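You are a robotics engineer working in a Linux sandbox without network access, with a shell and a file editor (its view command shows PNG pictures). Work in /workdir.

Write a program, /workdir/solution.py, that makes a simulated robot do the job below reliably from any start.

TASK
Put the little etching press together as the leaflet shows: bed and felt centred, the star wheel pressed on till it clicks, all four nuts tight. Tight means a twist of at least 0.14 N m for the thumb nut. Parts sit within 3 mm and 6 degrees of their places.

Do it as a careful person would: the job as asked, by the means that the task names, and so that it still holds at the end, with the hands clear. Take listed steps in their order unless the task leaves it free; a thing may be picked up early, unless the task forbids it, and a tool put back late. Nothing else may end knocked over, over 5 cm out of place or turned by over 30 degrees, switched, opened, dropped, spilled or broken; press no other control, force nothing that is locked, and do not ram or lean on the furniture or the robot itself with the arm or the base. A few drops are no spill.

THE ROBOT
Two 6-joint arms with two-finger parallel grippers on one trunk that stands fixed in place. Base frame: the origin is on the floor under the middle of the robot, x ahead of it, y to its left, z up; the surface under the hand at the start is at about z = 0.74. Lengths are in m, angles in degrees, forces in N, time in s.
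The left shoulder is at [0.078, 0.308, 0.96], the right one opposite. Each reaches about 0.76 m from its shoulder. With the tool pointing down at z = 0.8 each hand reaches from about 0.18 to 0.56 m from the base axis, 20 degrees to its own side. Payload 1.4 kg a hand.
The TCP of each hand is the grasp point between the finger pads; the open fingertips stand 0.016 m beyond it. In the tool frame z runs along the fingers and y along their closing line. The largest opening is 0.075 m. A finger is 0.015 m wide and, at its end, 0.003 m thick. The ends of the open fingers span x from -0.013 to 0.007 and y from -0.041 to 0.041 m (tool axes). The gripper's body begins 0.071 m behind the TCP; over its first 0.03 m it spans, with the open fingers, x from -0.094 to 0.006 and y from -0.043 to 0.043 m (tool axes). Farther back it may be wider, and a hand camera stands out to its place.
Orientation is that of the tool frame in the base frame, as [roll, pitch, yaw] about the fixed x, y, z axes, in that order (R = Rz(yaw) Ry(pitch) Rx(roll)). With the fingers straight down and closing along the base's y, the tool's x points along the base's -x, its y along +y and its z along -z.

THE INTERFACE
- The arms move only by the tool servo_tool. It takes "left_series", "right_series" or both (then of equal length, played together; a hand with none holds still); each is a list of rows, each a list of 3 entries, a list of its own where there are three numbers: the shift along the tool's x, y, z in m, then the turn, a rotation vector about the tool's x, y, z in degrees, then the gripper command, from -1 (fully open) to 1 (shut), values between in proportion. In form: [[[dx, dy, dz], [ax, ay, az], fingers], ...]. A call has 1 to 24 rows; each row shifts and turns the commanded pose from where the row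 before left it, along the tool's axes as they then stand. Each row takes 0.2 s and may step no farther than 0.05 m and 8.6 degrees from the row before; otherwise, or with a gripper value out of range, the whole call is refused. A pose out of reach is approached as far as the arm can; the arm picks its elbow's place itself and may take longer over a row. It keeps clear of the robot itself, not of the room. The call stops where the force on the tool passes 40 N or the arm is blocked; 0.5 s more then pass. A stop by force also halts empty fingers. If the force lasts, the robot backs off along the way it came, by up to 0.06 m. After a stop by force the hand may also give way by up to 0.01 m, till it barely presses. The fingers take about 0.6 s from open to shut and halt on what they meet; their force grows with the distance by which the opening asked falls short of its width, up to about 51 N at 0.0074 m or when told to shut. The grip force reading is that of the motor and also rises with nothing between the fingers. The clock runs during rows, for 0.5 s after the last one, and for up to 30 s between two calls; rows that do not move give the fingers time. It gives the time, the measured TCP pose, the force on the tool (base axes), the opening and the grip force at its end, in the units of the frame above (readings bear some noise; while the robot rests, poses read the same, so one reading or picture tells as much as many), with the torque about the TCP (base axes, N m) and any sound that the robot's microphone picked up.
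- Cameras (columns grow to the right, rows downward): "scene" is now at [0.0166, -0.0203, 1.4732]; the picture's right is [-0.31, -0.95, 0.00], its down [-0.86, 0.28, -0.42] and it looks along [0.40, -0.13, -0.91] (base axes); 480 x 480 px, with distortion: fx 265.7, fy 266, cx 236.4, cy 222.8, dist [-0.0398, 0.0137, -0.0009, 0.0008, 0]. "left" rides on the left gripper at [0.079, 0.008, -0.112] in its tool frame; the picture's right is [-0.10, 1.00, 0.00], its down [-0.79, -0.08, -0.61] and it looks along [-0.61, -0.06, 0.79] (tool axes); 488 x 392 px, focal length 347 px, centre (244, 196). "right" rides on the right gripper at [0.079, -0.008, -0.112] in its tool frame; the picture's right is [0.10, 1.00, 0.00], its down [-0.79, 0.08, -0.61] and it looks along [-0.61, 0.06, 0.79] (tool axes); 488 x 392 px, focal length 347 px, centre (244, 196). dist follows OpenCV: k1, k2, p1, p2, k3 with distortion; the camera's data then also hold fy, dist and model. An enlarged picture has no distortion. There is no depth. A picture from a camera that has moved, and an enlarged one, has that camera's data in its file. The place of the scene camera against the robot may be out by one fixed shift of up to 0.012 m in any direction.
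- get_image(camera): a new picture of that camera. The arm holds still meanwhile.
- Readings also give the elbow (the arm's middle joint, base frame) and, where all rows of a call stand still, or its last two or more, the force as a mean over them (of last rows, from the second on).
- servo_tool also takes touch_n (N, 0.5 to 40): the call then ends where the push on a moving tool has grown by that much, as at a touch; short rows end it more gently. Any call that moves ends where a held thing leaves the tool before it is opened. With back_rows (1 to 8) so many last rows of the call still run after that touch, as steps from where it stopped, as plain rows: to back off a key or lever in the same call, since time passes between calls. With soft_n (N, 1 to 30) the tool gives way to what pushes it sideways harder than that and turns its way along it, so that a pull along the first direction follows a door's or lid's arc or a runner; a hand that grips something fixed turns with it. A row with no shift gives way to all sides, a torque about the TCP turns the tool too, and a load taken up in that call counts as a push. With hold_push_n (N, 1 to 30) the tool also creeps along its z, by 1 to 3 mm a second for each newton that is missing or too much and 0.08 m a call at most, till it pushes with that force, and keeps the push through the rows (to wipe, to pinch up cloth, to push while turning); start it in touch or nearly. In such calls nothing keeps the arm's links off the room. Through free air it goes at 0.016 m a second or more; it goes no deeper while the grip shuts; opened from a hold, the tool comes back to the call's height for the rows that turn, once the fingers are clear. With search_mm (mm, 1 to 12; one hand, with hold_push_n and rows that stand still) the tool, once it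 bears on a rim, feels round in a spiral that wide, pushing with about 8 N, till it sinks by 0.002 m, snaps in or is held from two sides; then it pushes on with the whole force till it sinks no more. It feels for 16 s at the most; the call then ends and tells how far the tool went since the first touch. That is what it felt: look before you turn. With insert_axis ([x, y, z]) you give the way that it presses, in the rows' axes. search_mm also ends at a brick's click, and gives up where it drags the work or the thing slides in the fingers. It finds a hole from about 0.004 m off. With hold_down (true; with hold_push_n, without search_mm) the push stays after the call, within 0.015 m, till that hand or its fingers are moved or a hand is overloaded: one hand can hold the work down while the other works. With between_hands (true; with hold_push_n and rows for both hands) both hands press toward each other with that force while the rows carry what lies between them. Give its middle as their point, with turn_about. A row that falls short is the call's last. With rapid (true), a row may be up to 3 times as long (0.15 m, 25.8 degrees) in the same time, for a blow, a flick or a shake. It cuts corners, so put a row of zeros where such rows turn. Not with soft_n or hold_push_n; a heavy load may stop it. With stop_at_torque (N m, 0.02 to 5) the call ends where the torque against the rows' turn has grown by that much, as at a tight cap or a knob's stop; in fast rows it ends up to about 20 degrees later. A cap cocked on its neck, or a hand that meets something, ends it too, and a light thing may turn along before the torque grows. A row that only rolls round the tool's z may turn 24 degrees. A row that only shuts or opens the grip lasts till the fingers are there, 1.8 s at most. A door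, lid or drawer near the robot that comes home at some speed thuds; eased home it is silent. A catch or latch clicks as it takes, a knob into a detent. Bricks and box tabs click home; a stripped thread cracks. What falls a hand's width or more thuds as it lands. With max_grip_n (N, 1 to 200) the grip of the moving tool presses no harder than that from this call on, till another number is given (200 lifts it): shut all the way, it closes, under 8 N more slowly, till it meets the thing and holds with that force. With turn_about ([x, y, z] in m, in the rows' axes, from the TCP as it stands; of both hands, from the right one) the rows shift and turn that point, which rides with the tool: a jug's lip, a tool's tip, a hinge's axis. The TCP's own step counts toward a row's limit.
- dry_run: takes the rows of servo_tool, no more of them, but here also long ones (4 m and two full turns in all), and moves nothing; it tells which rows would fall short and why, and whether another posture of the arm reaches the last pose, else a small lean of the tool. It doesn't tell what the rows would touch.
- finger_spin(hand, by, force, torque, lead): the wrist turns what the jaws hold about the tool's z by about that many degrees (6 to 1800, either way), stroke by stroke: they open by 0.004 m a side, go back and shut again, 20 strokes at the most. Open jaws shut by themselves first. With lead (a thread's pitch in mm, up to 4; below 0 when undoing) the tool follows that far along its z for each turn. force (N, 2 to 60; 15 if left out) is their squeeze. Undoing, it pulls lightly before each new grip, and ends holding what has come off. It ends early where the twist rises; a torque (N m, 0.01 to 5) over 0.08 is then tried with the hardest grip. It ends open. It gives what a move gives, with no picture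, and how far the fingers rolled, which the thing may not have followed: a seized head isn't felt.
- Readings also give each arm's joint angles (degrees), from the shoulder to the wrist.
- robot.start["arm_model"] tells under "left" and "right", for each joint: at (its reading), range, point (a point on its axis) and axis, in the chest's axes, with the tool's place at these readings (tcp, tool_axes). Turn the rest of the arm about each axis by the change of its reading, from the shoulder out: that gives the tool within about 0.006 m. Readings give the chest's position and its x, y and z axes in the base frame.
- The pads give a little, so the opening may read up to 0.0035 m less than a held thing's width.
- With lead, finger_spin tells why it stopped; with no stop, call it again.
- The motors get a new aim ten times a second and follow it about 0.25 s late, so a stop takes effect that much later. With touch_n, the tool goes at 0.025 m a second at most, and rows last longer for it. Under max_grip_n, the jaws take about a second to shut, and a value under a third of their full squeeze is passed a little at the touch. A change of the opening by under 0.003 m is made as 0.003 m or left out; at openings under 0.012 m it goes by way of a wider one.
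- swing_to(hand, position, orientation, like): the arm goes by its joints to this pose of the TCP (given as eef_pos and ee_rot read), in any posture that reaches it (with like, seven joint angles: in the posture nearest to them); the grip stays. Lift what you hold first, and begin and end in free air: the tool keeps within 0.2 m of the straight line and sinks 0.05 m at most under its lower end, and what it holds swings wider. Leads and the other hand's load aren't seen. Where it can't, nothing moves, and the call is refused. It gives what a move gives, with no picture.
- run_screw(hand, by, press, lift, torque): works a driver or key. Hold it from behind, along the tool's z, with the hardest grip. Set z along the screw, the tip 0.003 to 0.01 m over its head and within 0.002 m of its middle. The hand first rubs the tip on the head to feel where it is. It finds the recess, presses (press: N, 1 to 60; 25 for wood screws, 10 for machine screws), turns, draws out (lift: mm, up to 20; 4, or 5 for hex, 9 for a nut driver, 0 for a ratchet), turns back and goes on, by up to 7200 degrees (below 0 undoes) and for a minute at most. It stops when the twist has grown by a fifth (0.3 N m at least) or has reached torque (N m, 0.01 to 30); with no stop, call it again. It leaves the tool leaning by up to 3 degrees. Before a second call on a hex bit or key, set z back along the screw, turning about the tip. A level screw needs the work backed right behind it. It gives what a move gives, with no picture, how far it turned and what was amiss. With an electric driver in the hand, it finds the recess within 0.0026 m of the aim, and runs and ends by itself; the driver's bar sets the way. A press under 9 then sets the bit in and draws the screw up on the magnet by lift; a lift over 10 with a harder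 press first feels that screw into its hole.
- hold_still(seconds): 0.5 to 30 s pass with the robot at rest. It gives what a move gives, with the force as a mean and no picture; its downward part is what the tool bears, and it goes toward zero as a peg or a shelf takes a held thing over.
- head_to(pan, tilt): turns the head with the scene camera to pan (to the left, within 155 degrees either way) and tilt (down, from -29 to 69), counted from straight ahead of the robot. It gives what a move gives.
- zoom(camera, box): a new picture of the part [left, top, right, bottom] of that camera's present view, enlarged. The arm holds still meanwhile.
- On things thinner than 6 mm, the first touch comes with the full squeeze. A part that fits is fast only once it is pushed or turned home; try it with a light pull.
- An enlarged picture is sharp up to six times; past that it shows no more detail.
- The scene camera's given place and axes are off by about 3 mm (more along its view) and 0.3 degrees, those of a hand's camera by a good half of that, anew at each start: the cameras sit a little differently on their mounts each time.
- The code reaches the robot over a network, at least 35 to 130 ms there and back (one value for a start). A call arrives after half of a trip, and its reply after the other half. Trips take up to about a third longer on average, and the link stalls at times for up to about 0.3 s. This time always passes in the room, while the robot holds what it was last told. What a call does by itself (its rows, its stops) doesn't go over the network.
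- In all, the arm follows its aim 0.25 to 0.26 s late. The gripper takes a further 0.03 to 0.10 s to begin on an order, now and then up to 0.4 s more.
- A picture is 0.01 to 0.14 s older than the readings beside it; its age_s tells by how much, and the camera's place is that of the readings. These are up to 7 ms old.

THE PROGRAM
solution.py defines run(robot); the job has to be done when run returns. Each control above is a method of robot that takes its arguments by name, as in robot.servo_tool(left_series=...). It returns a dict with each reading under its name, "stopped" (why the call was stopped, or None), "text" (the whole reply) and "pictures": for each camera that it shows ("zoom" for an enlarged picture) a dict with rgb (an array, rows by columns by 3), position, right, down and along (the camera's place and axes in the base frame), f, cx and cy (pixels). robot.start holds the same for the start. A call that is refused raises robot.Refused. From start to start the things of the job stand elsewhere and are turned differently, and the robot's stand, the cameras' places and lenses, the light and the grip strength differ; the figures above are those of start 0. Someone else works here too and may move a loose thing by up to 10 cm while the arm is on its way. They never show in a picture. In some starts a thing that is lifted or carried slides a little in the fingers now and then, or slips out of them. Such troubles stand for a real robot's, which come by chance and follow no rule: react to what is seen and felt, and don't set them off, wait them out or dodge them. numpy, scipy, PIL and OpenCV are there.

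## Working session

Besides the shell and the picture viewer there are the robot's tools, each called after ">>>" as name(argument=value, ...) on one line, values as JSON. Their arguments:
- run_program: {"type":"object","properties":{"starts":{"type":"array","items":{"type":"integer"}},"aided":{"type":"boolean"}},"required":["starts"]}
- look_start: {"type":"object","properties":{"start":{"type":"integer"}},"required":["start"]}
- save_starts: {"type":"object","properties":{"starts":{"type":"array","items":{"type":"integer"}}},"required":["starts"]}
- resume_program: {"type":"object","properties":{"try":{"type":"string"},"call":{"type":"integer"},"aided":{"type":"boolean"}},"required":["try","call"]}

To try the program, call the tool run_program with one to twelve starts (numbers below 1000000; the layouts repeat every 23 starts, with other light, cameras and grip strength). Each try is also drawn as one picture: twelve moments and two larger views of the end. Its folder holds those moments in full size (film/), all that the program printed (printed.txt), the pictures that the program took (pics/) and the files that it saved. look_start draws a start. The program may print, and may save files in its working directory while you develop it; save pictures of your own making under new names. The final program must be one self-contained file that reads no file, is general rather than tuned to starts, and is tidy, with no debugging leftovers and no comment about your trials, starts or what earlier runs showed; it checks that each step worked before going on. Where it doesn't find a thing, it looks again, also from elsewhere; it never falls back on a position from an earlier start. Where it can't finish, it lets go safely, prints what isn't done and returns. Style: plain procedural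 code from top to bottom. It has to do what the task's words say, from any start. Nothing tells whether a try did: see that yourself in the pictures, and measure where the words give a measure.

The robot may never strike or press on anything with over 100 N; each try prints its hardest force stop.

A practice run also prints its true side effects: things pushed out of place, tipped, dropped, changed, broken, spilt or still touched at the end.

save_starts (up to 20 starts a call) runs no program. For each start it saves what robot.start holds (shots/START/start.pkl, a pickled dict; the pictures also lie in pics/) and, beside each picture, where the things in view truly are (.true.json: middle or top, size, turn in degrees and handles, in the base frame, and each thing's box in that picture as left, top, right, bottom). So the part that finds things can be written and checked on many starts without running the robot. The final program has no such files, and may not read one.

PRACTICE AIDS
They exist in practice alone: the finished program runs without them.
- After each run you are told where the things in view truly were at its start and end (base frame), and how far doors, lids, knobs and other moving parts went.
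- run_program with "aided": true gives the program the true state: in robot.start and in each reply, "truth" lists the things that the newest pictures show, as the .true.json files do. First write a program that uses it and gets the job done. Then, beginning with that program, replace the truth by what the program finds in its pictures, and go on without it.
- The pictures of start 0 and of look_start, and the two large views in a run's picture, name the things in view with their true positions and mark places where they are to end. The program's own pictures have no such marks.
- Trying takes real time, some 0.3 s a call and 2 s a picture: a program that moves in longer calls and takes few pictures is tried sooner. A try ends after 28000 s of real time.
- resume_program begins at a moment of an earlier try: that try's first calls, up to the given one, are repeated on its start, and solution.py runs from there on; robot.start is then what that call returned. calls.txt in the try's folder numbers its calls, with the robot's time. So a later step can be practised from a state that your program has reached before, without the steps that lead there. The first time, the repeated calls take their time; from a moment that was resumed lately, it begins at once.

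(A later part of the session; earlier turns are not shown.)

View /tmp/a.png

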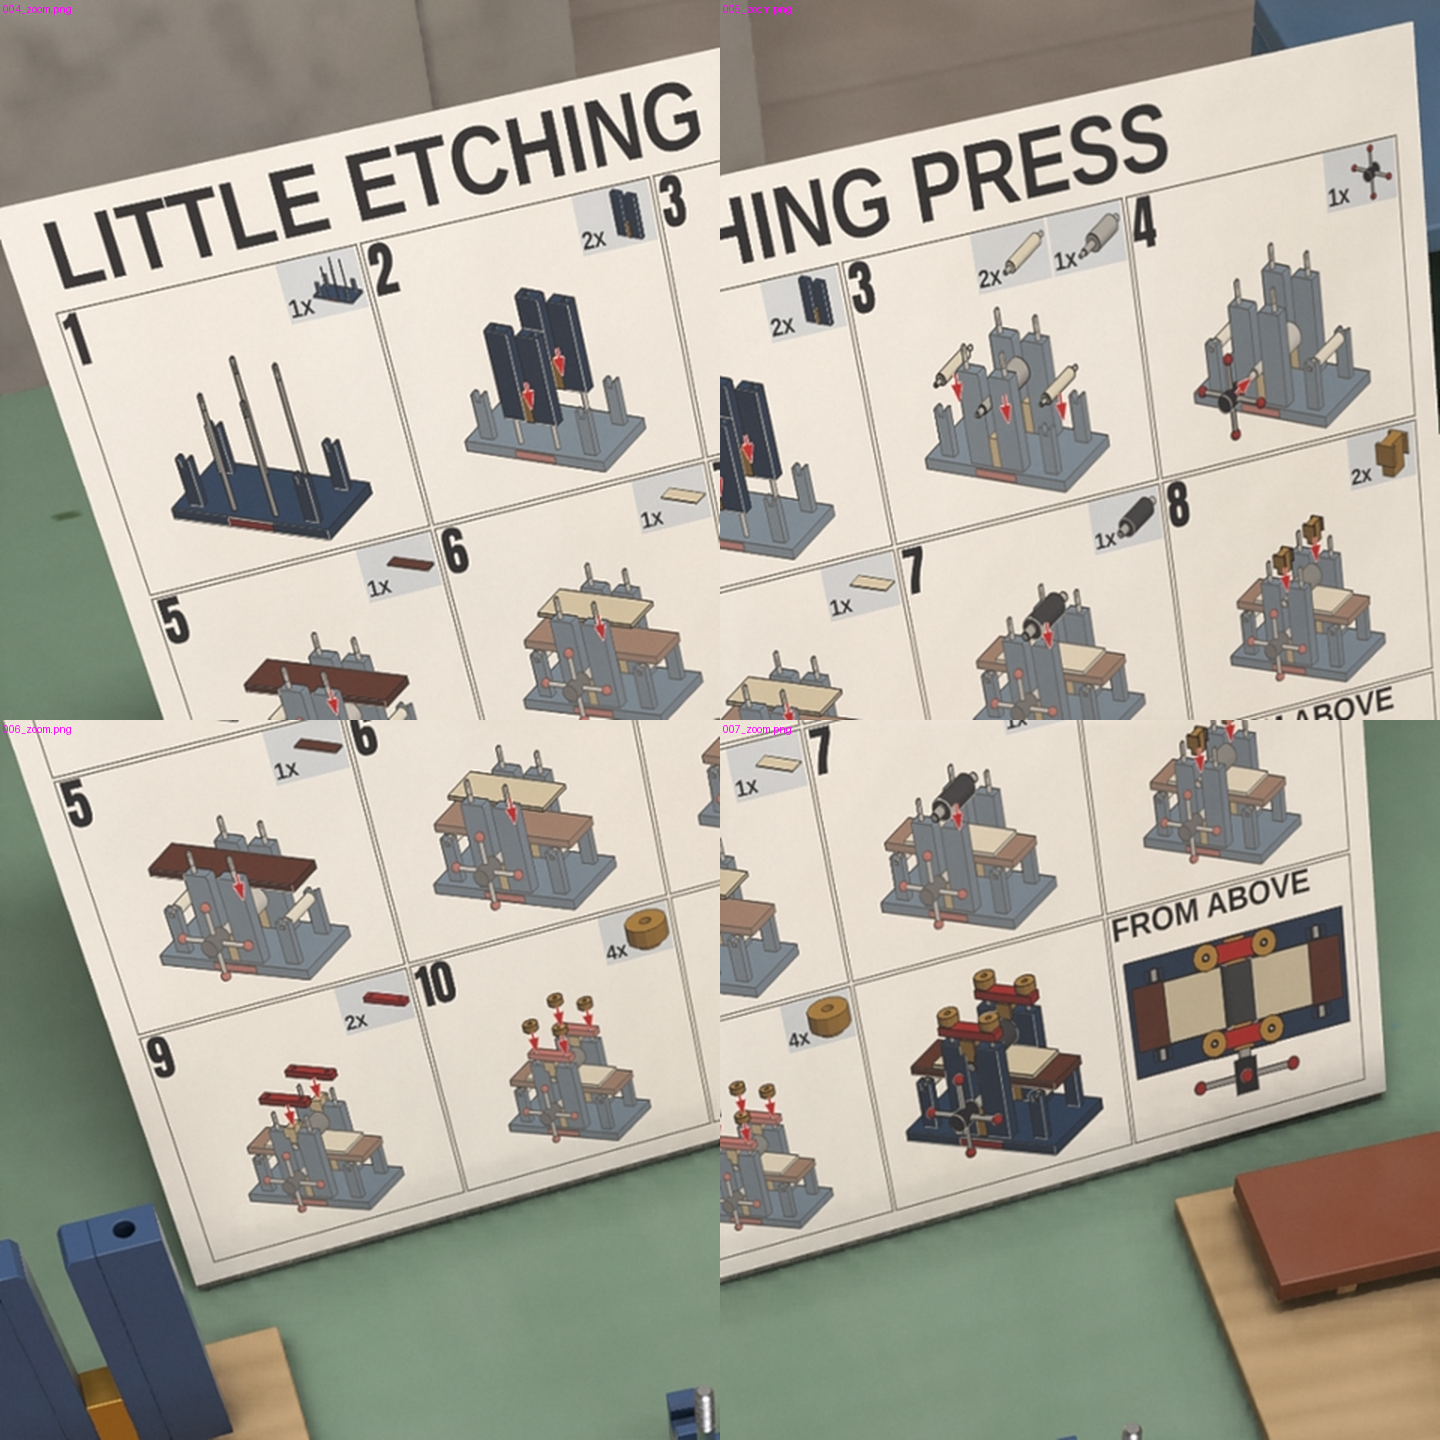

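View /tmp/b.png

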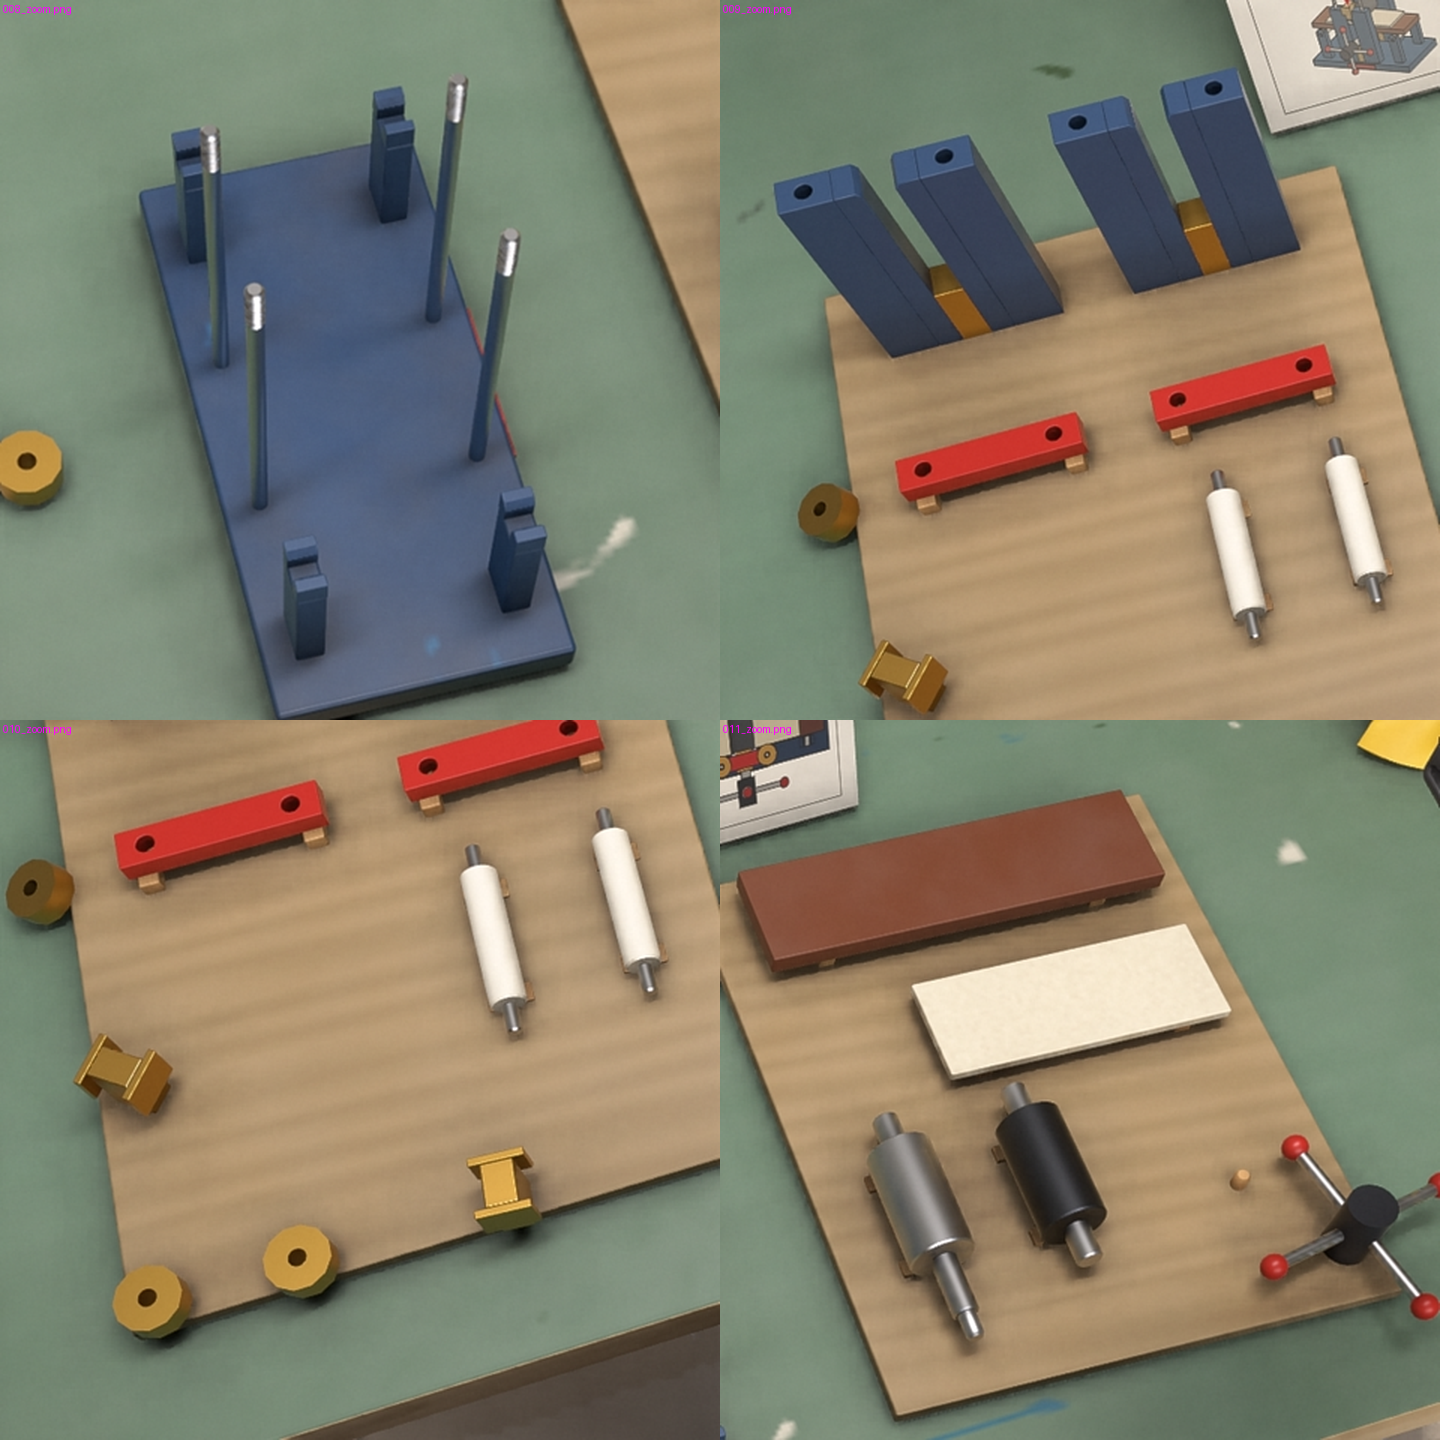

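```bash
cd /workdir; python3 - <<'E'
import json,glob,pickle
for s in range(20):
    T={}
    for c in ('scene','left','right'):
        for t in json.load(open(f'shots/{s}/pics/000_{c}.true.json'))['things']:
            T[(t['name'],tuple(t['centre']))]=t
    d=pickle.load(open(f'shots/{s}/start.pkl','rb'))
    print('==',s,d['head pan, tilt'],d['pictures']['scene']['position'],d['pictures']['scene']['f'],d['pictures']['left']['f'],d['pictures']['right']['f'], d['left_eef_pos'],d['right_eef_pos'])
    print('  '+'; '.join(f"{k[0].split()[-1] if 'roller' not in k[0] and 'press b' not in k[0] else k[0][:7]} {t['centre'][0]*1000:.0f},{t['centre'][1]*1000:.0f},{t['centre'][2]*1000:.0f} y{t['yaw']:.0f}"+(f" t{t['tilt']}" if t['tilt'] not in (0,90) else '') for k,t in sorted(T.items())))
E
```

```text
== 0 [-17.9, 65.0] [ 0.0166 -0.0203  1.4732] 265.7 347.2 347.2 [0.2814, 0.4258, 0.965] [0.3357, -0.2082, 0.9685]
  black t 389,-389,764 y-93; bar 475,60,762 y-90; bar 475,170,762 y-90; guide r 400,28,756 y-90; guide r 400,80,756 y-90; long dr 380,-327,764 y-93; press b 382,-159,817 y-4; press b 560,-415,762 y-93; felt 476,-441,759 y-93; block 295,95,763 y-94; block 381,218,763 y144; cheek 555,60,805 y-90; cheek 555,170,805 y-90; wheel 321,-507,765 y99; nut 295,171,756 y-135; nut 297,223,756 y25
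== 1 [-15.0, 64.6] [ 0.0181 -0.0172  1.4736] 216.5 347.2 347.2 [0.2759, 0.439, 1.0122] [0.2929, -0.1604, 1.0311]
  black t 370,-334,764 y-93; bar 475,110,762 y-90; bar 475,220,762 y-90; guide r 400,78,756 y-90; guide r 400,130,756 y-90; long dr 362,-271,764 y-93; press b 460,-132,817 y-164; press b 541,-360,762 y-93; felt 457,-386,759 y-93; block 379,194,763 y-86; block 418,247,763 y62; cheek 555,110,805 y-90; cheek 555,220,805 y-90; wheel 346,-420,765 y-48; nut 326,201,756 y40; nut 431,191,756 y-91
== 2 [-5.6, 52.5] [ 0.0355 -0.008   1.4893] 272.9 347.2 347.2 [0.241, 0.4846, 1.0116] [0.3153, -0.1147, 0.9688]
  black t 480,-248,764 y-90; bar 575,210,762 y-90; bar 575,320,762 y-90; guide r 500,178,756 y-90; guide r 500,230,756 y-90; long dr 468,-186,764 y-90; press b 562,9,817 y54; press b 652,-265,762 y-90; felt 570,-295,759 y-90; block 495,290,763 y-90; block 495,350,763 y-90; cheek 655,210,805 y-90; cheek 655,320,805 y-90; wheel 460,-358,765 y162; nut 400,291,756 y18; nut 444,280,756 y114
== 3 [11.5, 58.2] [0.0275 0.015  1.4815] 273.0 347.2 347.2 [0.1967, 0.5203, 0.9676] [0.2715, -0.0293, 0.969]
  bar 575,310,762 y-90; bar 575,420,762 y-90; guide r 500,278,756 y-90; guide r 500,330,756 y-90; long dr 464,-73,764 y-92; press b 511,103,817 y-76; press b 646,-157,762 y-92; felt 563,-185,759 y-92; block 360,406,751 y-105; block 507,426,763 y-23; cheek 655,310,805 y-90; cheek 655,420,805 y-90; wheel 452,-222,765 y-47; nut 380,492,752 y-126; nut 466,447,756 y-1; nut 484,494,751 y176 t47
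== 4 [4.5, 52.1] [0.0362 0.0065 1.4899] 278.6 347.2 347.2 [0.3618, 0.27, 0.9684] [0.2864, -0.4166, 0.9669]
  black t 481,-185,764 y-92; bar 575,260,762 y-90; bar 575,370,762 y-90; guide r 500,228,756 y-90; guide r 500,280,756 y-90; long dr 471,-123,764 y-92; press b 581,61,817 y-132; press b 652,-207,762 y-92; felt 569,-235,759 y-92; block 459,378,763 y106; block 519,424,763 y149; cheek 655,260,805 y-90; cheek 655,370,805 y-90; wheel 439,-288,765 y-73; nut 418,344,756 y-90; nut 427,426,756 y-31
== 5 [-13.7, 60.4] [ 0.024  -0.0172  1.4787] 225.9 347.2 347.2 [0.3186, 0.102, 0.9688] [0.2969, -0.1534, 0.9686]
  black t 377,-337,764 y-90; bar 475,110,762 y-90; bar 475,220,762 y-90; guide r 400,78,756 y-90; guide r 400,130,756 y-90; long dr 365,-275,764 y-90; press b 474,-121,817 y30; press b 549,-354,762 y-90; felt 467,-385,759 y-90; block 282,232,754 y-176; block 395,250,763 y-90; cheek 555,110,805 y-90; cheek 555,220,805 y-90; wheel 357,-425,765 y-45; nut 345,204,756 y159; nut 411,168,756 y-72
== 6 [-3.0, 56.4] [ 0.0311 -0.004   1.4839] 219.7 347.2 347.2 [0.2499, 0.475, 0.9666] [0.2675, -0.0669, 0.9946]
  black t 480,-298,764 y-90; bar 429,145,754 y97; bar 575,270,762 y-90; guide r 500,128,756 y-90; guide r 500,180,756 y-90; long dr 468,-236,764 y-90; press b 538,-57,817 y-84; press b 652,-315,762 y-90; felt 570,-345,759 y-90; block 530,242,763 y127; block 533,282,763 y-109; cheek 655,160,805 y-90; cheek 655,270,805 y-90; wheel 419,-397,765 y168; nut 482,344,750 y70 t44; nut 532,344,749 y-46 t20
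== 7 [-11.9, 58.6] [ 0.0268 -0.0153  1.4809] 245.9 347.2 347.2 [0.2655, 0.4517, 0.9675] [0.3016, -0.1433, 0.9994]
  black t 416,-350,764 y-88; bar 525,110,762 y-90; bar 525,220,762 y-90; guide r 450,78,756 y-90; guide r 450,130,756 y-90; long dr 402,-288,764 y-88; press b 507,-112,817 y97; press b 588,-361,762 y-88; felt 507,-394,759 y-88; block 305,70,750 y173; block 445,250,763 y-90; cheek 605,110,805 y-90; cheek 605,220,805 y-90; wheel 399,-438,765 y-43; nut 382,271,756 y-114; nut 443,195,756 y133
== 8 [-4.3, 52.1] [ 0.0361 -0.0063  1.4898] 207.0 347.2 347.2 [0.253, 0.471, 0.9671] [0.3043, -0.1373, 0.994]
  black t 464,-289,764 y-89; bar 575,160,762 y-90; bar 575,270,762 y-90; guide r 500,128,756 y-90; guide r 500,180,756 y-90; long dr 451,-228,764 y-89; press b 531,-79,817 y-10; press b 636,-303,762 y-89; felt 555,-335,759 y-89; block 414,256,763 y-27; block 528,291,763 y86; cheek 655,160,805 y-90; cheek 655,270,805 y-90; wheel 446,-377,765 y-44; nut 400,169,756 y-70; nut 436,330,756 y-161
== 9 [3.5, 47.4] [0.0413 0.0054 1.4969] 257.0 347.2 347.2 [0.2268, 0.4979, 0.9681] [0.2667, -0.063, 1.0077]
  black t 480,-198,764 y-90; bar 546,410,754 y111; bar 575,260,762 y-90; guide r 500,228,756 y-90; guide r 500,280,756 y-90; long dr 468,-136,764 y-90; press b 553,27,817 y90; press b 652,-215,762 y-90; felt 570,-245,759 y-90; block 457,420,763 y176; block 495,400,763 y-90; cheek 655,260,805 y-90; cheek 655,370,805 y-90; wheel 460,-285,765 y-45; nut 383,240,751 y-161 t50; nut 500,335,756 y-105
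== 10 [-7.8, 56.7] [ 0.0302 -0.0104  1.4835] 272.4 347.2 347.2 [0.2583, 0.4643, 0.9647] [0.3014, -0.1436, 0.9678]
  black t 480,-298,764 y-90; bar 549,301,757 y-113; bar 575,160,762 y-90; guide r 500,128,756 y-90; guide r 500,180,756 y-90; long dr 468,-236,764 y-90; press b 542,-53,817 y-102; press b 652,-315,762 y-90; felt 570,-345,759 y-90; block 505,310,763 y-103; block 515,221,763 y-2; cheek 655,160,805 y-90; cheek 655,270,805 y-90; wheel 460,-385,765 y-45; nut 402,330,756 y-66; nut 453,226,756 y177
== 11 [3.9, 57.4] [0.0299 0.0052 1.4826] 228.0 347.2 347.2 [0.3398, 0.2694, 0.9683] [0.2864, -0.4156, 0.9673]
  black t 480,-196,764 y-90; bar 568,359,757 y-150; bar 575,260,762 y-90; guide r 500,228,756 y-90; guide r 500,280,756 y-90; long dr 468,-134,764 y-90; press b 552,45,817 y74; press b 652,-215,762 y-90; felt 570,-245,759 y-90; block 495,400,763 y-90; block 510,318,763 y17; cheek 655,260,805 y-90; cheek 655,370,805 y-90; wheel 473,-292,765 y-5; nut 381,410,749 y162 t21; nut 397,344,756 y154
== 12 [-14.7, 61.3] [ 0.0227 -0.018   1.4776] 208.6 347.2 347.2 [0.3234, 0.0925, 0.9681] [0.3024, -0.1423, 0.9686]
  black t 376,-344,764 y-91; bar 284,159,753 y-177 t12; bar 475,220,762 y-90; guide r 400,78,756 y-90; guide r 400,130,756 y-90; long dr 366,-282,764 y-91; press b 456,-107,817 y-142; press b 547,-365,762 y-91; felt 464,-394,759 y-91; block 375,274,763 y28; block 395,190,763 y-90; cheek 555,110,805 y-90; cheek 555,220,805 y-90; wheel 319,-434,765 y94; nut 304,265,756 y-98; nut 438,170,756 y129
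== 13 [-5.4, 50.7] [ 0.0377 -0.008   1.4919] 236.2 347.2 347.2 [0.2568, 0.4681, 1.0236] [0.2496, -0.1101, 1.0242]
  black t 416,-292,764 y-92; bar 505,342,745 y-178; bar 515,265,762 y-87; guide r 445,172,756 y-87; guide r 448,120,756 y-87; long dr 407,-229,764 y-92; press b 534,-55,817 y-80; press b 588,-315,762 y-92; felt 505,-342,759 y-92; block 347,165,763 y135; block 434,291,763 y-87; cheek 595,270,805 y-87; cheek 601,160,805 y-87; wheel 394,-378,765 y-47; nut 394,308,756 y-174; nut 450,236,756 y56
== 14 [-4.1, 52.7] [ 0.0355 -0.0058  1.489 ] 215.9 347.2 347.2 [0.3457, 0.1937, 0.9684] [0.3113, -0.1238, 0.969]
  black t 473,-296,764 y-88; bar 574,294,761 y-150 t16; bar 575,160,762 y-90; guide r 500,128,756 y-90; guide r 500,180,756 y-90; long dr 460,-234,764 y-88; press b 572,-60,817 y-155; press b 646,-308,762 y-88; felt 564,-341,759 y-88; block 382,235,754 y-177; block 500,273,763 y-103; cheek 655,160,805 y-90; cheek 655,270,805 y-90; wheel 456,-384,765 y-43; nut 396,294,756 y-8; nut 446,227,756 y-121
== 15 [3.3, 53.8] [0.0344 0.0046 1.4875] 204.7 347.2 347.2 [0.2265, 0.4952, 1.0211] [0.2707, -0.0429, 1.0062]
  black t 480,-198,764 y-90; bar 528,352,754 y12; bar 575,260,762 y-90; guide r 500,228,756 y-90; guide r 500,280,756 y-90; long dr 469,-136,764 y-90; press b 577,12,817 y-169; press b 652,-215,762 y-90; felt 570,-245,759 y-90; block 453,348,763 y180; block 544,411,763 y-125; cheek 655,260,805 y-90; cheek 655,370,805 y-90; wheel 411,-319,765 y48; nut 415,431,756 y36; nut 418,344,756 y-90
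== 16 [-2.6, 57.4] [ 0.0299 -0.0035  1.4825] 266.0 347.2 347.2 [0.2386, 0.4902, 0.9673] [0.3168, -0.1054, 0.969]
  bar 606,331,758 y-85 t34; bar 625,210,762 y-90; guide r 550,178,756 y-90; guide r 550,230,756 y-90; long dr 522,-181,764 y-91; press b 548,49,817 y7; press b 704,-264,762 y-91; felt 621,-292,759 y-91; block 513,280,763 y-79; block 564,341,763 y-100; cheek 705,210,805 y-90; cheek 705,320,805 y-90; wheel 495,-342,765 y-101; nut 426,339,752 y-84; nut 431,224,749 y11 t20; nut 468,294,756 y-90
== 17 [-13.5, 63.3] [ 0.0203 -0.0159  1.4751] 205.6 347.2 347.2 [0.2837, 0.4289, 0.9671] [0.3324, -0.2141, 0.9894]
  black t 430,-348,764 y-90; bar 525,110,762 y-90; bar 525,220,762 y-90; guide r 450,78,756 y-90; guide r 450,130,756 y-90; long dr 418,-286,764 y-90; press b 485,-163,817 y0; press b 602,-365,762 y-90; felt 520,-395,759 y-90; block 411,235,763 y22; block 480,245,763 y-10; cheek 605,110,805 y-90; cheek 605,220,805 y-90; wheel 387,-454,765 y66; nut 388,179,756 y71; nut 440,169,756 y-168
== 18 [3.3, 47.9] [0.0408 0.005  1.496 ] 227.8 347.2 347.2 [0.3604, 0.3165, 0.9688] [0.2896, -0.4111, 0.9674]
  black t 477,-194,764 y-91; bar 575,260,762 y-90; bar 575,370,762 y-90; guide r 500,228,756 y-90; guide r 500,280,756 y-90; long dr 467,-131,764 y-91; press b 543,81,817 y-179; press b 649,-215,762 y-91; felt 566,-243,759 y-91; block 495,340,763 y-90; block 504,417,763 y-28; cheek 655,260,805 y-90; cheek 655,370,805 y-90; wheel 455,-280,765 y-46; nut 392,370,756 y-166; nut 537,329,756 y-64
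== 19 [6.1, 56.9] [0.0302 0.0082 1.4831] 268.7 347.2 347.2 [0.2065, 0.5144, 1.0278] [0.2723, -0.0339, 0.9684]
  black t 463,-137,764 y-89; bar 575,310,762 y-90; bar 575,420,762 y-90; guide r 500,278,756 y-90; guide r 500,330,756 y-90; long dr 451,-76,764 y-89; press b 513,97,817 y-103; press b 636,-153,762 y-89; felt 554,-184,759 y-89; block 470,411,763 y118; block 524,472,763 y38; cheek 655,310,805 y-90; cheek 655,420,805 y-90; wheel 434,-242,765 y26; nut 395,393,756 y-120; nut 446,467,756 y-85
```

```bash
cd /workdir; python3 - <<'E'
from PIL import Image, ImageDraw
for g in range(2):
    M=Image.new('RGB',(3*640,4*380))
    for k in range(10):
        s=g*10+k
        im=Image.open(f'shots/{s}/pics/000_scene.png').crop((60,90,380,280)).resize((640,380),Image.LANCZOS)
        ImageDraw.Draw(im).text((3,3),str(s),fill=(255,0,255))
        M.paste(im,((k%3)*640,(k//3)*380))
    M.save(f'/tmp/g{g}.png')
E
```

```text
(no output)
```

View /tmp/g0.png

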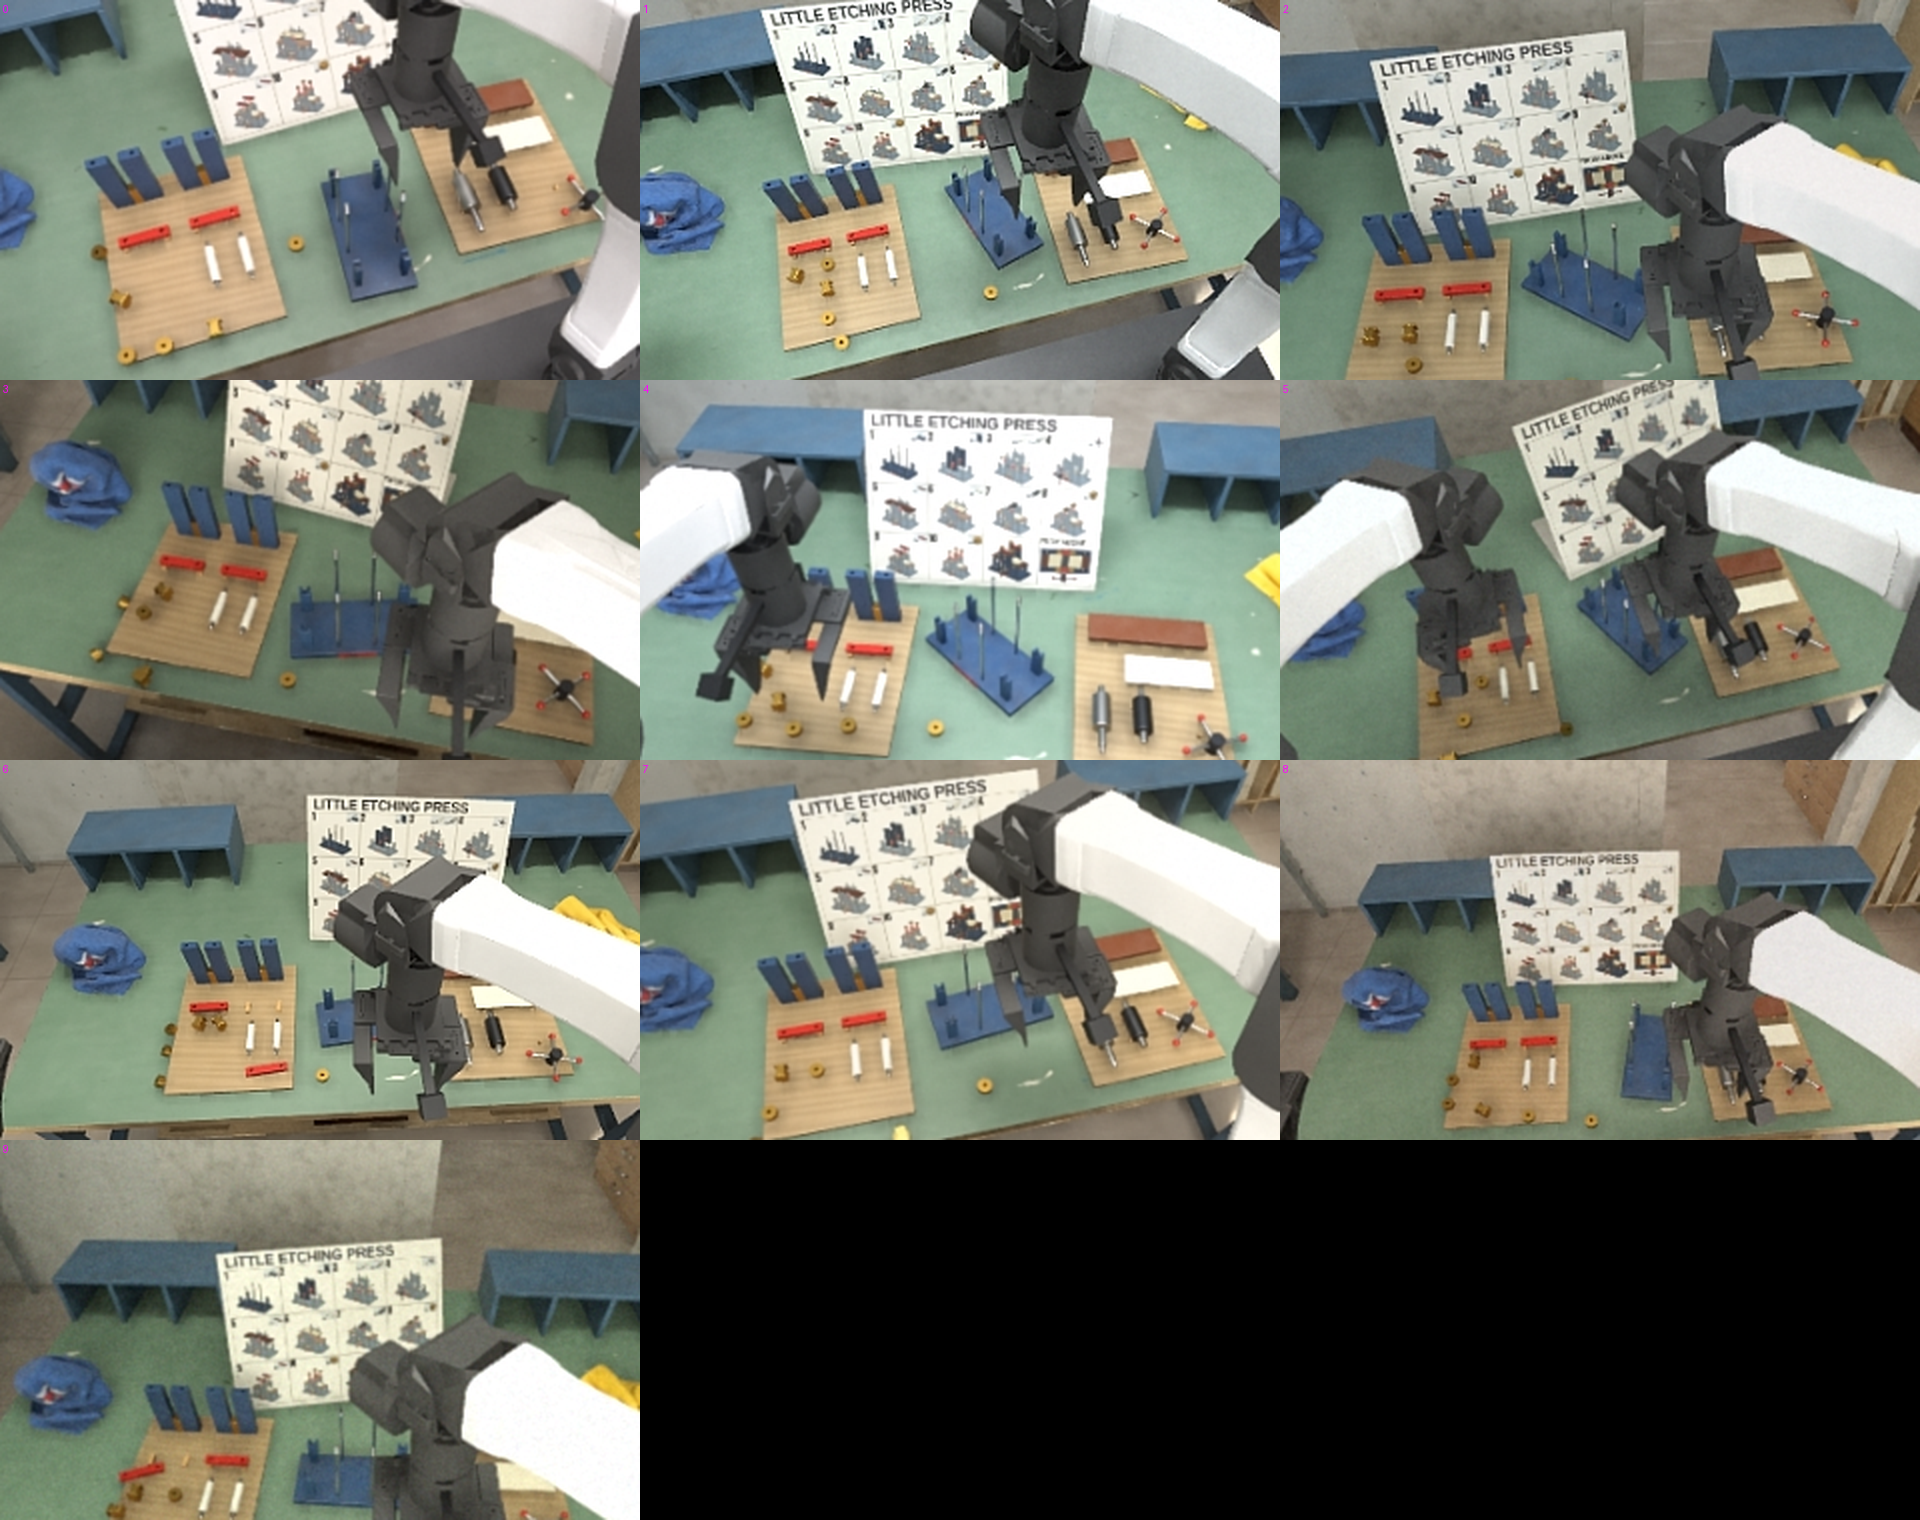

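```bash
cd /workdir; mkdir -p dev; cat > dev/basic.py <<'E'
import numpy as np, time
from scipy.spatial.transform import Rotation as Rot
np.set_printoptions(precision=4,suppress=True,linewidth=200)
def pose(p,R):
    T=np.eye(4);T[:3,:3]=R;T[:3,3]=p;return T
def rv(v): return Rot.from_rotvec(v,degrees=True).as_matrix()
def lg(R): return Rot.from_matrix(R).as_rotvec(degrees=True)
DOWN=np.diag([-1.,1,-1])
def down(yaw=0,pitch=0): return rv([0,0,yaw])@rv([0,-pitch,0])@DOWN
def read(r,h): return pose(r[h+'_eef_pos'],Rot.from_euler('xyz',r[h+'_ee_rot'],degrees=True).as_matrix())
def rows(A,B,g,step=0.04,ang=8):
    d=B[:3,3]-A[:3,3]; w=lg(A[:3,:3].T@B[:3,:3])
    n=int(max(1,np.ceil(np.linalg.norm(d)/step),np.ceil(np.linalg.norm(w)/ang)))
    out=[];R=A[:3,:3]
    for i in range(n):
        out.append([(R.T@d/n).tolist(),(w/n).tolist(),g]);R=R@rv(w/n)
    return out
def err(A,B): return np.r_[(B[:3,3]-A[:3,3])*1000,lg(B[:3,:3]@A[:3,:3].T)].round(2)
E
cat > solution.py <<'E'
import sys,os,time
sys.path.insert(0,'/workdir/dev')
from basic import *
def run(robot):
    print(os.getcwd(),os.cpu_count(),os.uname())
    r=robot.start; h='right'
    C=read(r,h)
    def go(T,**k):
        nonlocal C,r
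        t=time.time()
        r=robot.servo_tool(**{h+'_series':rows(C,T,-1)},**k); C=T
        print('t',r['time'],'err',err(C,read(r,h)),'F',r[h+'_force'],r['stopped'],round(time.time()-t,2))
    go(pose([0.36,-0.2,0.98],down()))
    print('zero');
    for i in range(4): go(C.copy())
    for ax in range(3):
        for s in (0.001,-0.001):
            print('axis',ax,s)
            for i in range(7):
                T=C.copy();T[ax,3]+=s;go(T)
    for ax in range(3):
        for s in (1,-1):
            print('rot',ax,s)
            for i in range(3):
                T=C.copy();T[:3,:3]=rv(np.eye(3)[ax]*s)@T[:3,:3];go(T)
    print('big')
    for p in ([0.45,-0.1,0.98],[0.36,-0.2,0.98],[0.36,-0.2,1.03],[0.36,-0.2,0.98],[0.3,-0.35,0.85],[0.3,-0.35,0.9]):
        go(pose(p,down())); go(C.copy());go(C.copy())
    print(r['text'])
    t=time.time();r=robot.get_image(camera='right');print(time.time()-t,r['text'],r.keys())
    t=time.time();r=robot.zoom(camera='right',box=[100,100,200,160]);print(time.time()-t,r['text'],r.keys(),r['pictures']['zoom']['rgb'].shape)
    t=time.time();r=robot.dry_run(right_series=[[[-0.3,0,0],[0,0,0],-1],[[-0.3,0,0],[0,0,0],-1]]);print(time.time()-t,r)
E
```

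```text
(no output)
```

>>> run_program(starts=[0])

```text
start 0: the program ran to its end; ended at 67 s after 86 calls; force stops 0; side effects: none; picture: runs/004_start0/film.png
truly, at the start (base frame, m): press base middle [0.382, -0.159, 0.817], turned -4.0 degrees; side cheek middle [0.555, 0.17, 0.805], turned -90.0 degrees; pressure block middle [0.381, 0.218, 0.763], turned 144.0 degrees; bridge bar middle [0.475, 0.17, 0.762], turned -90.0 degrees; guide roller middle [0.4, 0.08, 0.756], turned -90.0 degrees; side cheek middle [0.555, 0.06, 0.805], turned -90.0 degrees; pressure block middle [0.295, 0.095, 0.763], turned -94.0 degrees; bridge bar middle [0.475, 0.06, 0.762], turned -90.0 degrees; guide roller middle [0.4, 0.028, 0.756], turned -90.0 degrees; long drive roller middle [0.38, -0.327, 0.764], turned -93.0 degrees; black top roller middle [0.389, -0.389, 0.764], turned -93.0 degrees; press bed middle [0.56, -0.415, 0.762], turned -93.0 degrees; press felt middle [0.476, -0.441, 0.759], turned -93.0 degrees; star wheel middle [0.321, -0.507, 0.765], turned 99.0 degrees; thumb nut middle [0.297, 0.223, 0.756], turned 25.0 degrees; thumb nut middle [0.295, 0.171, 0.756], turned -135.0 degrees
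truly, at the end (base frame, m): press base middle [0.382, -0.159, 0.817], turned -4.0 degrees; side cheek middle [0.555, 0.17, 0.805], turned -90.0 degrees; pressure block middle [0.381, 0.218, 0.763], turned 144.0 degrees; bridge bar middle [0.475, 0.17, 0.762], turned -90.0 degrees; guide roller middle [0.4, 0.08, 0.756], turned -90.0 degrees; side cheek middle [0.555, 0.06, 0.805], turned -90.0 degrees; pressure block middle [0.295, 0.095, 0.763], turned -94.0 degrees; bridge bar middle [0.475, 0.06, 0.762], turned -90.0 degrees; guide roller middle [0.4, 0.028, 0.756], turned -90.0 degrees; long drive roller middle [0.38, -0.327, 0.764], turned -93.0 degrees; black top roller middle [0.389, -0.389, 0.764], turned -93.0 degrees; press bed middle [0.56, -0.415, 0.762], turned -93.0 degrees; press felt middle [0.476, -0.441, 0.759], turned -93.0 degrees; star wheel middle [0.321, -0.507, 0.765], turned 99.0 degrees; thumb nut middle [0.297, 0.223, 0.756], turned 25.0 degrees; thumb nut middle [0.295, 0.171, 0.756], turned -135.0 degrees
-0.5] F [1.7, 0.7, 0.7] None 0.55
t 56.8 err [-27.1  -31.    -5.7    0.59  -1.6   -0.49] F [-1.8, -0.6, -0.5] None 0.73
t 57.5 err [-31.1 -32.2  -5.    0.3  -0.6  -0.5] F [-3.2, 0.3, -2.5] None 0.55
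t 58.3 err [-31.1 -32.2  -4.9   0.3  -0.6  -0.5] F [-3.5, 0.0, -2.1] None 0.47
t 59.3 err [-38.  -33.3  -3.2   0.    1.1  -0.4] F [1.9, 1.2, 0.5] None 0.66
t 60.0 err [-33.7 -32.5  -4.6   0.2   0.1  -0.5] F [2.6, 0.6, 0.7] None 0.72
t 60.8 err [-33.7 -32.5  -4.6   0.2   0.1  -0.5] F [2.6, 0.8, 0.7] None 0.45
t 62.6 err [-31.7  -29.6   -2.1    0.21   0.7   -1.4 ] F [-0.5, -0.2, 0.2] None 1.04
t 63.3 err [-28.2 -32.   -3.1  -0.1  -0.3  -0.5] F [-0.1, 0.7, 1.7] None 0.45
t 64.1 err [-28.3 -32.   -3.1  -0.1  -0.3  -0.5] F [0.0, -0.4, 1.3] None 0.45
t 65.1 err [-25.6  -35.6   -8.6   -0.41  -1.3   -0.5 ] F [-0.4, 0.0, -1.5] None 0.59
t 65.8 err [-29.7 -34.3  -7.2  -0.1  -0.3  -0.5] F [0.2, 0.9, -2.2] None 0.66
t 66.6 err [-29.6 -34.3  -7.1  -0.1  -0.3  -0.5] F [0.5, 0.5, -1.3] None 0.46
time: 66.6
left_eef_pos: [0.2814, 0.4259, 0.965]
left_ee_rot: [179.7, -0.7, -179.4]
left_force: [-0.4, 0.7, 0.3]
left_mean force: [0.26, 0.31, 0.14]
left_torque: [-0.04, 0.02, 0.01]
left_opening: 0.075
left_grasp_force: 0.1
left_joint angles: [-25.2, 5.3, 0.0, 102.6, 72.6, 90.6, -24.6]
left_elbow: [0.1, 0.3192, 1.223]
right_eef_pos: [0.2704, -0.3843, 0.8929]
right_ee_rot: [-179.9, 0.3, 179.5]
right_force: [0.5, 0.5, -1.3]
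right_mean force: [0.58, 0.03, -1.28]
right_torque: [-0.04, -0.02, -0.08]
right_opening: 0.075
right_grasp_force: 0.1
right_joint angles: [-18.4, 2.4, 0.0, 122.3, 54.9, 90.0, -17.9]
right_elbow: [0.0901, -0.31, 1.224]
right joints allow a turn about the tool's z of: [150.0, -100.0]
chest position: [0.0001, 0.0001, 0.9598]
chest axes: [[1.0, 0.0, 0.0], [0.0, 1.0, 0.0], [0.0, 0.0, 1.0]]
head pan, tilt: [-17.9, 65.0]
0.3547992706298828 taken dict_keys(['stopped', 'text', 'taken', 'pictures'])
0.29874324798583984 4.88 times; it has an f, cx and cy of its own dict_keys(['stopped', 'text', '4.88 times; it has an f, cx and cy of its own', 'pictures']) (392, 488, 3)
0.12472963333129883 {'stopped': None, 'text': 'right hand would fall short: row 1, 2 (row 1: joint 4 at its end (1 is at the shoulder); short by 0.057 m and 0.0 degrees; no clear posture reaches the last pose from here)', 'right hand would fall short': 'row 1, 2 (row 1: joint 4 at its end (1 is at the shoulder); short by 0.057 m and 0.0 degrees; no clear posture reaches the last pose from here)', 'pictures': {}}
```

```bash
cd /workdir; head -82 runs/004_start0/printed.txt | cut -c1-110
```

```text
/workdir/runs/004_start0 2 posix.uname_result(sysname='Linux', nodename='vm', release='7.3.0-fc-v793', version
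t 0.8 err [ 4.1   0.6  -1.5   0.71 -1.2   0.61] F [-2.4, -0.8, -1.1] None 0.58
zero
t 1.6 err [ 1.3 -0.1 -0.4  0.4 -0.3  0.6] F [-2.5, -1.0, -1.4] None 0.46
t 2.3 err [ 1.3 -0.1 -0.4  0.4 -0.3  0.6] F [-2.1, -1.0, -0.7] None 0.47
t 3.1 err [ 1.4  0.  -0.4  0.4 -0.3  0.6] F [-3.4, -2.1, -1.7] None 0.47
t 3.9 err [ 1.4  0.  -0.4  0.4 -0.3  0.6] F [-2.7, -1.2, -1.2] None 0.46
axis 0 0.001
t 4.6 err [ 0.7  0.3  0.   0.4 -0.3  0.5] F [-2.4, -1.8, -1.1] None 0.46
t 5.4 err [-0.3  0.3  0.   0.4 -0.3  0.5] F [-2.3, -1.7, -1.3] None 0.47
t 6.2 err [ 0.2 -0.1  0.1  0.4 -0.3  0.4] F [-3.7, -1.3, -2.0] None 0.64
t 6.9 err [ 0.6  0.2  0.1  0.4 -0.3  0.4] F [-4.1, -1.0, -0.8] None 0.5
t 7.7 err [-0.6  1.2  0.1  0.4 -0.3  0.5] F [-3.0, -1.0, -1.3] None 0.45
t 8.5 err [-0.7  0.9 -0.2  0.4 -0.2  0.5] F [-3.6, -1.2, -2.2] None 0.48
t 9.2 err [-0.3  1.1  0.1  0.4 -0.3  0.5] F [-3.3, -1.2, -1.2] None 0.55
axis 0 -0.001
t 10.0 err [ 0.5  1.2  0.4  0.4 -0.3  0.5] F [0.1, -0.3, -0.6] None 0.57
t 10.9 err [ 0.8  1.6 -0.2  0.4 -0.2  0.5] F [2.3, 0.7, 0.5] None 0.59
t 11.7 err [-0.2  0.8 -1.1  0.3  0.1  0.5] F [4.1, 1.7, 0.4] None 0.69
t 12.5 err [-0.1  0.5 -1.2  0.3  0.2  0.5] F [3.7, 1.5, 1.6] None 0.47
t 13.2 err [ 0.7  0.6 -0.2  0.3  0.1  0.5] F [4.0, 0.5, 1.4] None 0.46
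t 14.0 err [ 1.2  0.5 -0.3  0.3  0.1  0.5] F [3.9, 1.1, 1.1] None 0.46
t 14.9 err [ 1.2  0.3 -0.5  0.3  0.2  0.5] F [3.6, 0.2, 1.4] None 0.48
axis 1 0.001
t 15.7 err [ 0.2  0.7 -0.4  0.3  0.2  0.6] F [1.0, 0.0, 0.4] None 0.45
t 16.4 err [-0.2  0.5 -0.5  0.3  0.2  0.6] F [-0.5, -0.1, -1.7] None 0.49
t 17.2 err [ 0.  -0.5 -0.6  0.3  0.2  0.5] F [-0.3, -0.2, -0.5] None 0.7
t 17.9 err [-0.9  0.  -0.9  0.2  0.3  0.6] F [2.2, -0.2, 1.2] None 0.47
t 18.7 err [-1.2 -0.1 -1.2  0.2  0.4  0.6] F [-1.8, -0.5, -1.3] None 0.46
t 19.5 err [-0.5 -0.3 -0.2  0.3  0.2  0.6] F [-2.2, -0.9, -1.4] None 0.46
t 20.2 err [-0.7  0.  -0.6  0.3  0.1  0.6] F [-0.4, -0.3, -0.4] None 0.45
axis 1 -0.001
t 21.0 err [-0.4  0.4 -0.2  0.3  0.2  0.5] F [-1.1, -0.9, -1.5] None 0.44
t 21.8 err [-0.2  0.9 -0.1  0.3  0.1  0.4] F [-1.2, 0.1, -1.6] None 0.43
t 22.6 err [-0.2  0.9 -0.4  0.3  0.1  0.3] F [2.0, 0.6, 1.4] None 0.66
t 23.3 err [-0.1  1.2  0.   0.3  0.2  0.2] F [1.9, 0.5, 0.3] None 0.45
t 24.1 err [ 0.3  1.4  0.   0.3  0.2 -0. ] F [0.2, 0.9, -0.1] None 0.47
t 24.9 err [ 0.3  1.9  0.1  0.3  0.2 -0.1] F [1.2, 0.4, -0.1] None 0.43
t 25.6 err [ 0.   2.1 -0.6  0.3  0.2 -0.2] F [2.7, 0.4, 0.7] None 0.43
axis 2 0.001
t 26.4 err [-0.1  1.7 -1.5  0.2  0.3 -0.2] F [-1.1, 0.0, -1.1] None 0.46
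t 27.1 err [ 0.5  1.9 -1.9  0.3  0.1 -0.2] F [-1.6, 0.3, -1.5] None 0.46
t 27.9 err [ 1.6  2.  -1.6  0.4 -0.1 -0.2] F [-1.8, -0.3, -1.8] None 0.68
t 28.7 err [ 1.4  1.7 -1.7  0.3 -0.  -0.2] F [-1.9, 0.0, -1.0] None 0.45
t 29.4 err [ 0.9  1.4 -2.2  0.3  0.1 -0.3] F [-1.1, 0.4, -1.9] None 0.45
t 30.2 err [ 0.2  1.3 -2.3  0.3  0.1 -0.3] F [-0.3, 0.7, -1.7] None 0.46
t 31.0 err [ 1.2  1.7 -1.3  0.4 -0.1 -0.3] F [-1.2, -0.6, -1.7] None 0.46
axis 2 -0.001
t 31.7 err [ 0.5  2.2 -0.8  0.3 -0.  -0.1] F [3.1, 0.4, 0.9] None 0.47
t 32.5 err [ 0.5  2.2  0.2  0.3 -0.  -0.1] F [2.2, -0.2, 0.8] None 0.47
t 33.3 err [-0.5  2.2  0.2  0.3  0.2 -0.1] F [2.4, 0.6, 1.4] None 0.63
t 34.0 err [-0.7  1.8  0.3  0.2  0.4 -0.2] F [2.7, 1.5, 0.8] None 0.42
t 34.8 err [-0.2  1.8  0.9  0.2  0.3 -0.2] F [1.2, -0.2, 1.2] None 0.43
t 35.6 err [-0.4  1.2  1.3  0.2  0.4 -0.2] F [2.0, 0.8, 1.2] None 0.43
t 36.3 err [-0.3  0.9  0.6  0.2  0.4 -0.3] F [1.1, 0.7, 1.1] None 0.44
rot 0 1
t 37.1 err [-0.1  0.6  0.6 -0.6  0.4 -0.3] F [0.5, 1.2, -0.2] None 0.46
t 37.9 err [ 0.8 -1.  -1.3 -0.8  0.4 -0.4] F [1.5, 1.3, 0.4] None 0.44
t 38.6 err [-0.4 -1.  -0.3 -0.8  0.3 -0.5] F [3.5, 0.8, 1.8] None 0.64
rot 0 -1
t 39.4 err [-1.1  0.   0.   0.3  0.2 -0.3] F [3.4, 0.9, 1.2] None 0.43
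t 40.1 err [-1.1  0.7  0.   0.6  0.   0.1] F [-2.1, -0.9, -1.6] None 0.45
t 40.9 err [ 0.3  1.   1.4  0.6 -0.3  0.6] F [-3.2, -1.5, -1.5] None 0.46
rot 1 1
t 41.7 err [ 1.7  0.8  0.4  0.3 -0.4  0.6] F [-3.6, -0.3, -2.2] None 0.45
t 42.5 err [ 0.9  0.  -0.2  0.1 -0.6  0.4] F [-3.2, -1.5, -2.4] None 0.44
t 43.2 err [ 1.3 -0.9 -0.4 -0.1 -0.5  0.2] F [-3.9, -1.2, -1.2] None 0.43
rot 1 -1
t 44.0 err [-2.  -0.7 -0.7 -0.1  0.6  0.4] F [3.4, 1.1, 1.4] None 0.64
t 44.8 err [-2.4 -0.4 -0.3 -0.   0.6  0.4] F [3.2, 0.9, 1.2] None 0.45
t 45.6 err [-0.8 -0.3 -0.2  0.2  0.8  0.4] F [3.4, 0.4, 0.5] None 0.51
rot 2 1
t 46.4 err [-0.7   0.2  -0.5   0.19  0.6  -0.6 ] F [-1.4, 0.2, -1.7] None 0.48
t 47.1 err [-1.    0.9  -0.6   0.19  0.51 -0.8 ] F [-0.2, -0.8, -0.3] None 0.45
t 47.9 err [-1.1   0.9  -0.5   0.28  0.51 -0.8 ] F [-1.3, -0.2, -1.4] None 0.47
rot 2 -1
t 48.7 err [-1.1   1.   -0.4   0.28  0.51  0.3 ] F [1.7, 0.8, -0.6] None 0.46
t 49.4 err [-1.3   0.6  -1.    0.29  0.51  0.9 ] F [3.0, 1.4, 0.2] None 0.66
t 50.2 err [-1.1  0.5 -0.9  0.2  0.5  0.9] F [3.5, 0.9, 0.1] None 0.48
big
t 51.4 err [-31.5  -32.8   -1.4    0.91  -1.39   0.91] F [-5.1, -2.1, -1.6] None 0.71
t 52.1 err [-31.4  -32.7   -1.4    0.91  -1.3    0.61] F [-5.6, -1.8, -2.4] None 0.45
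```

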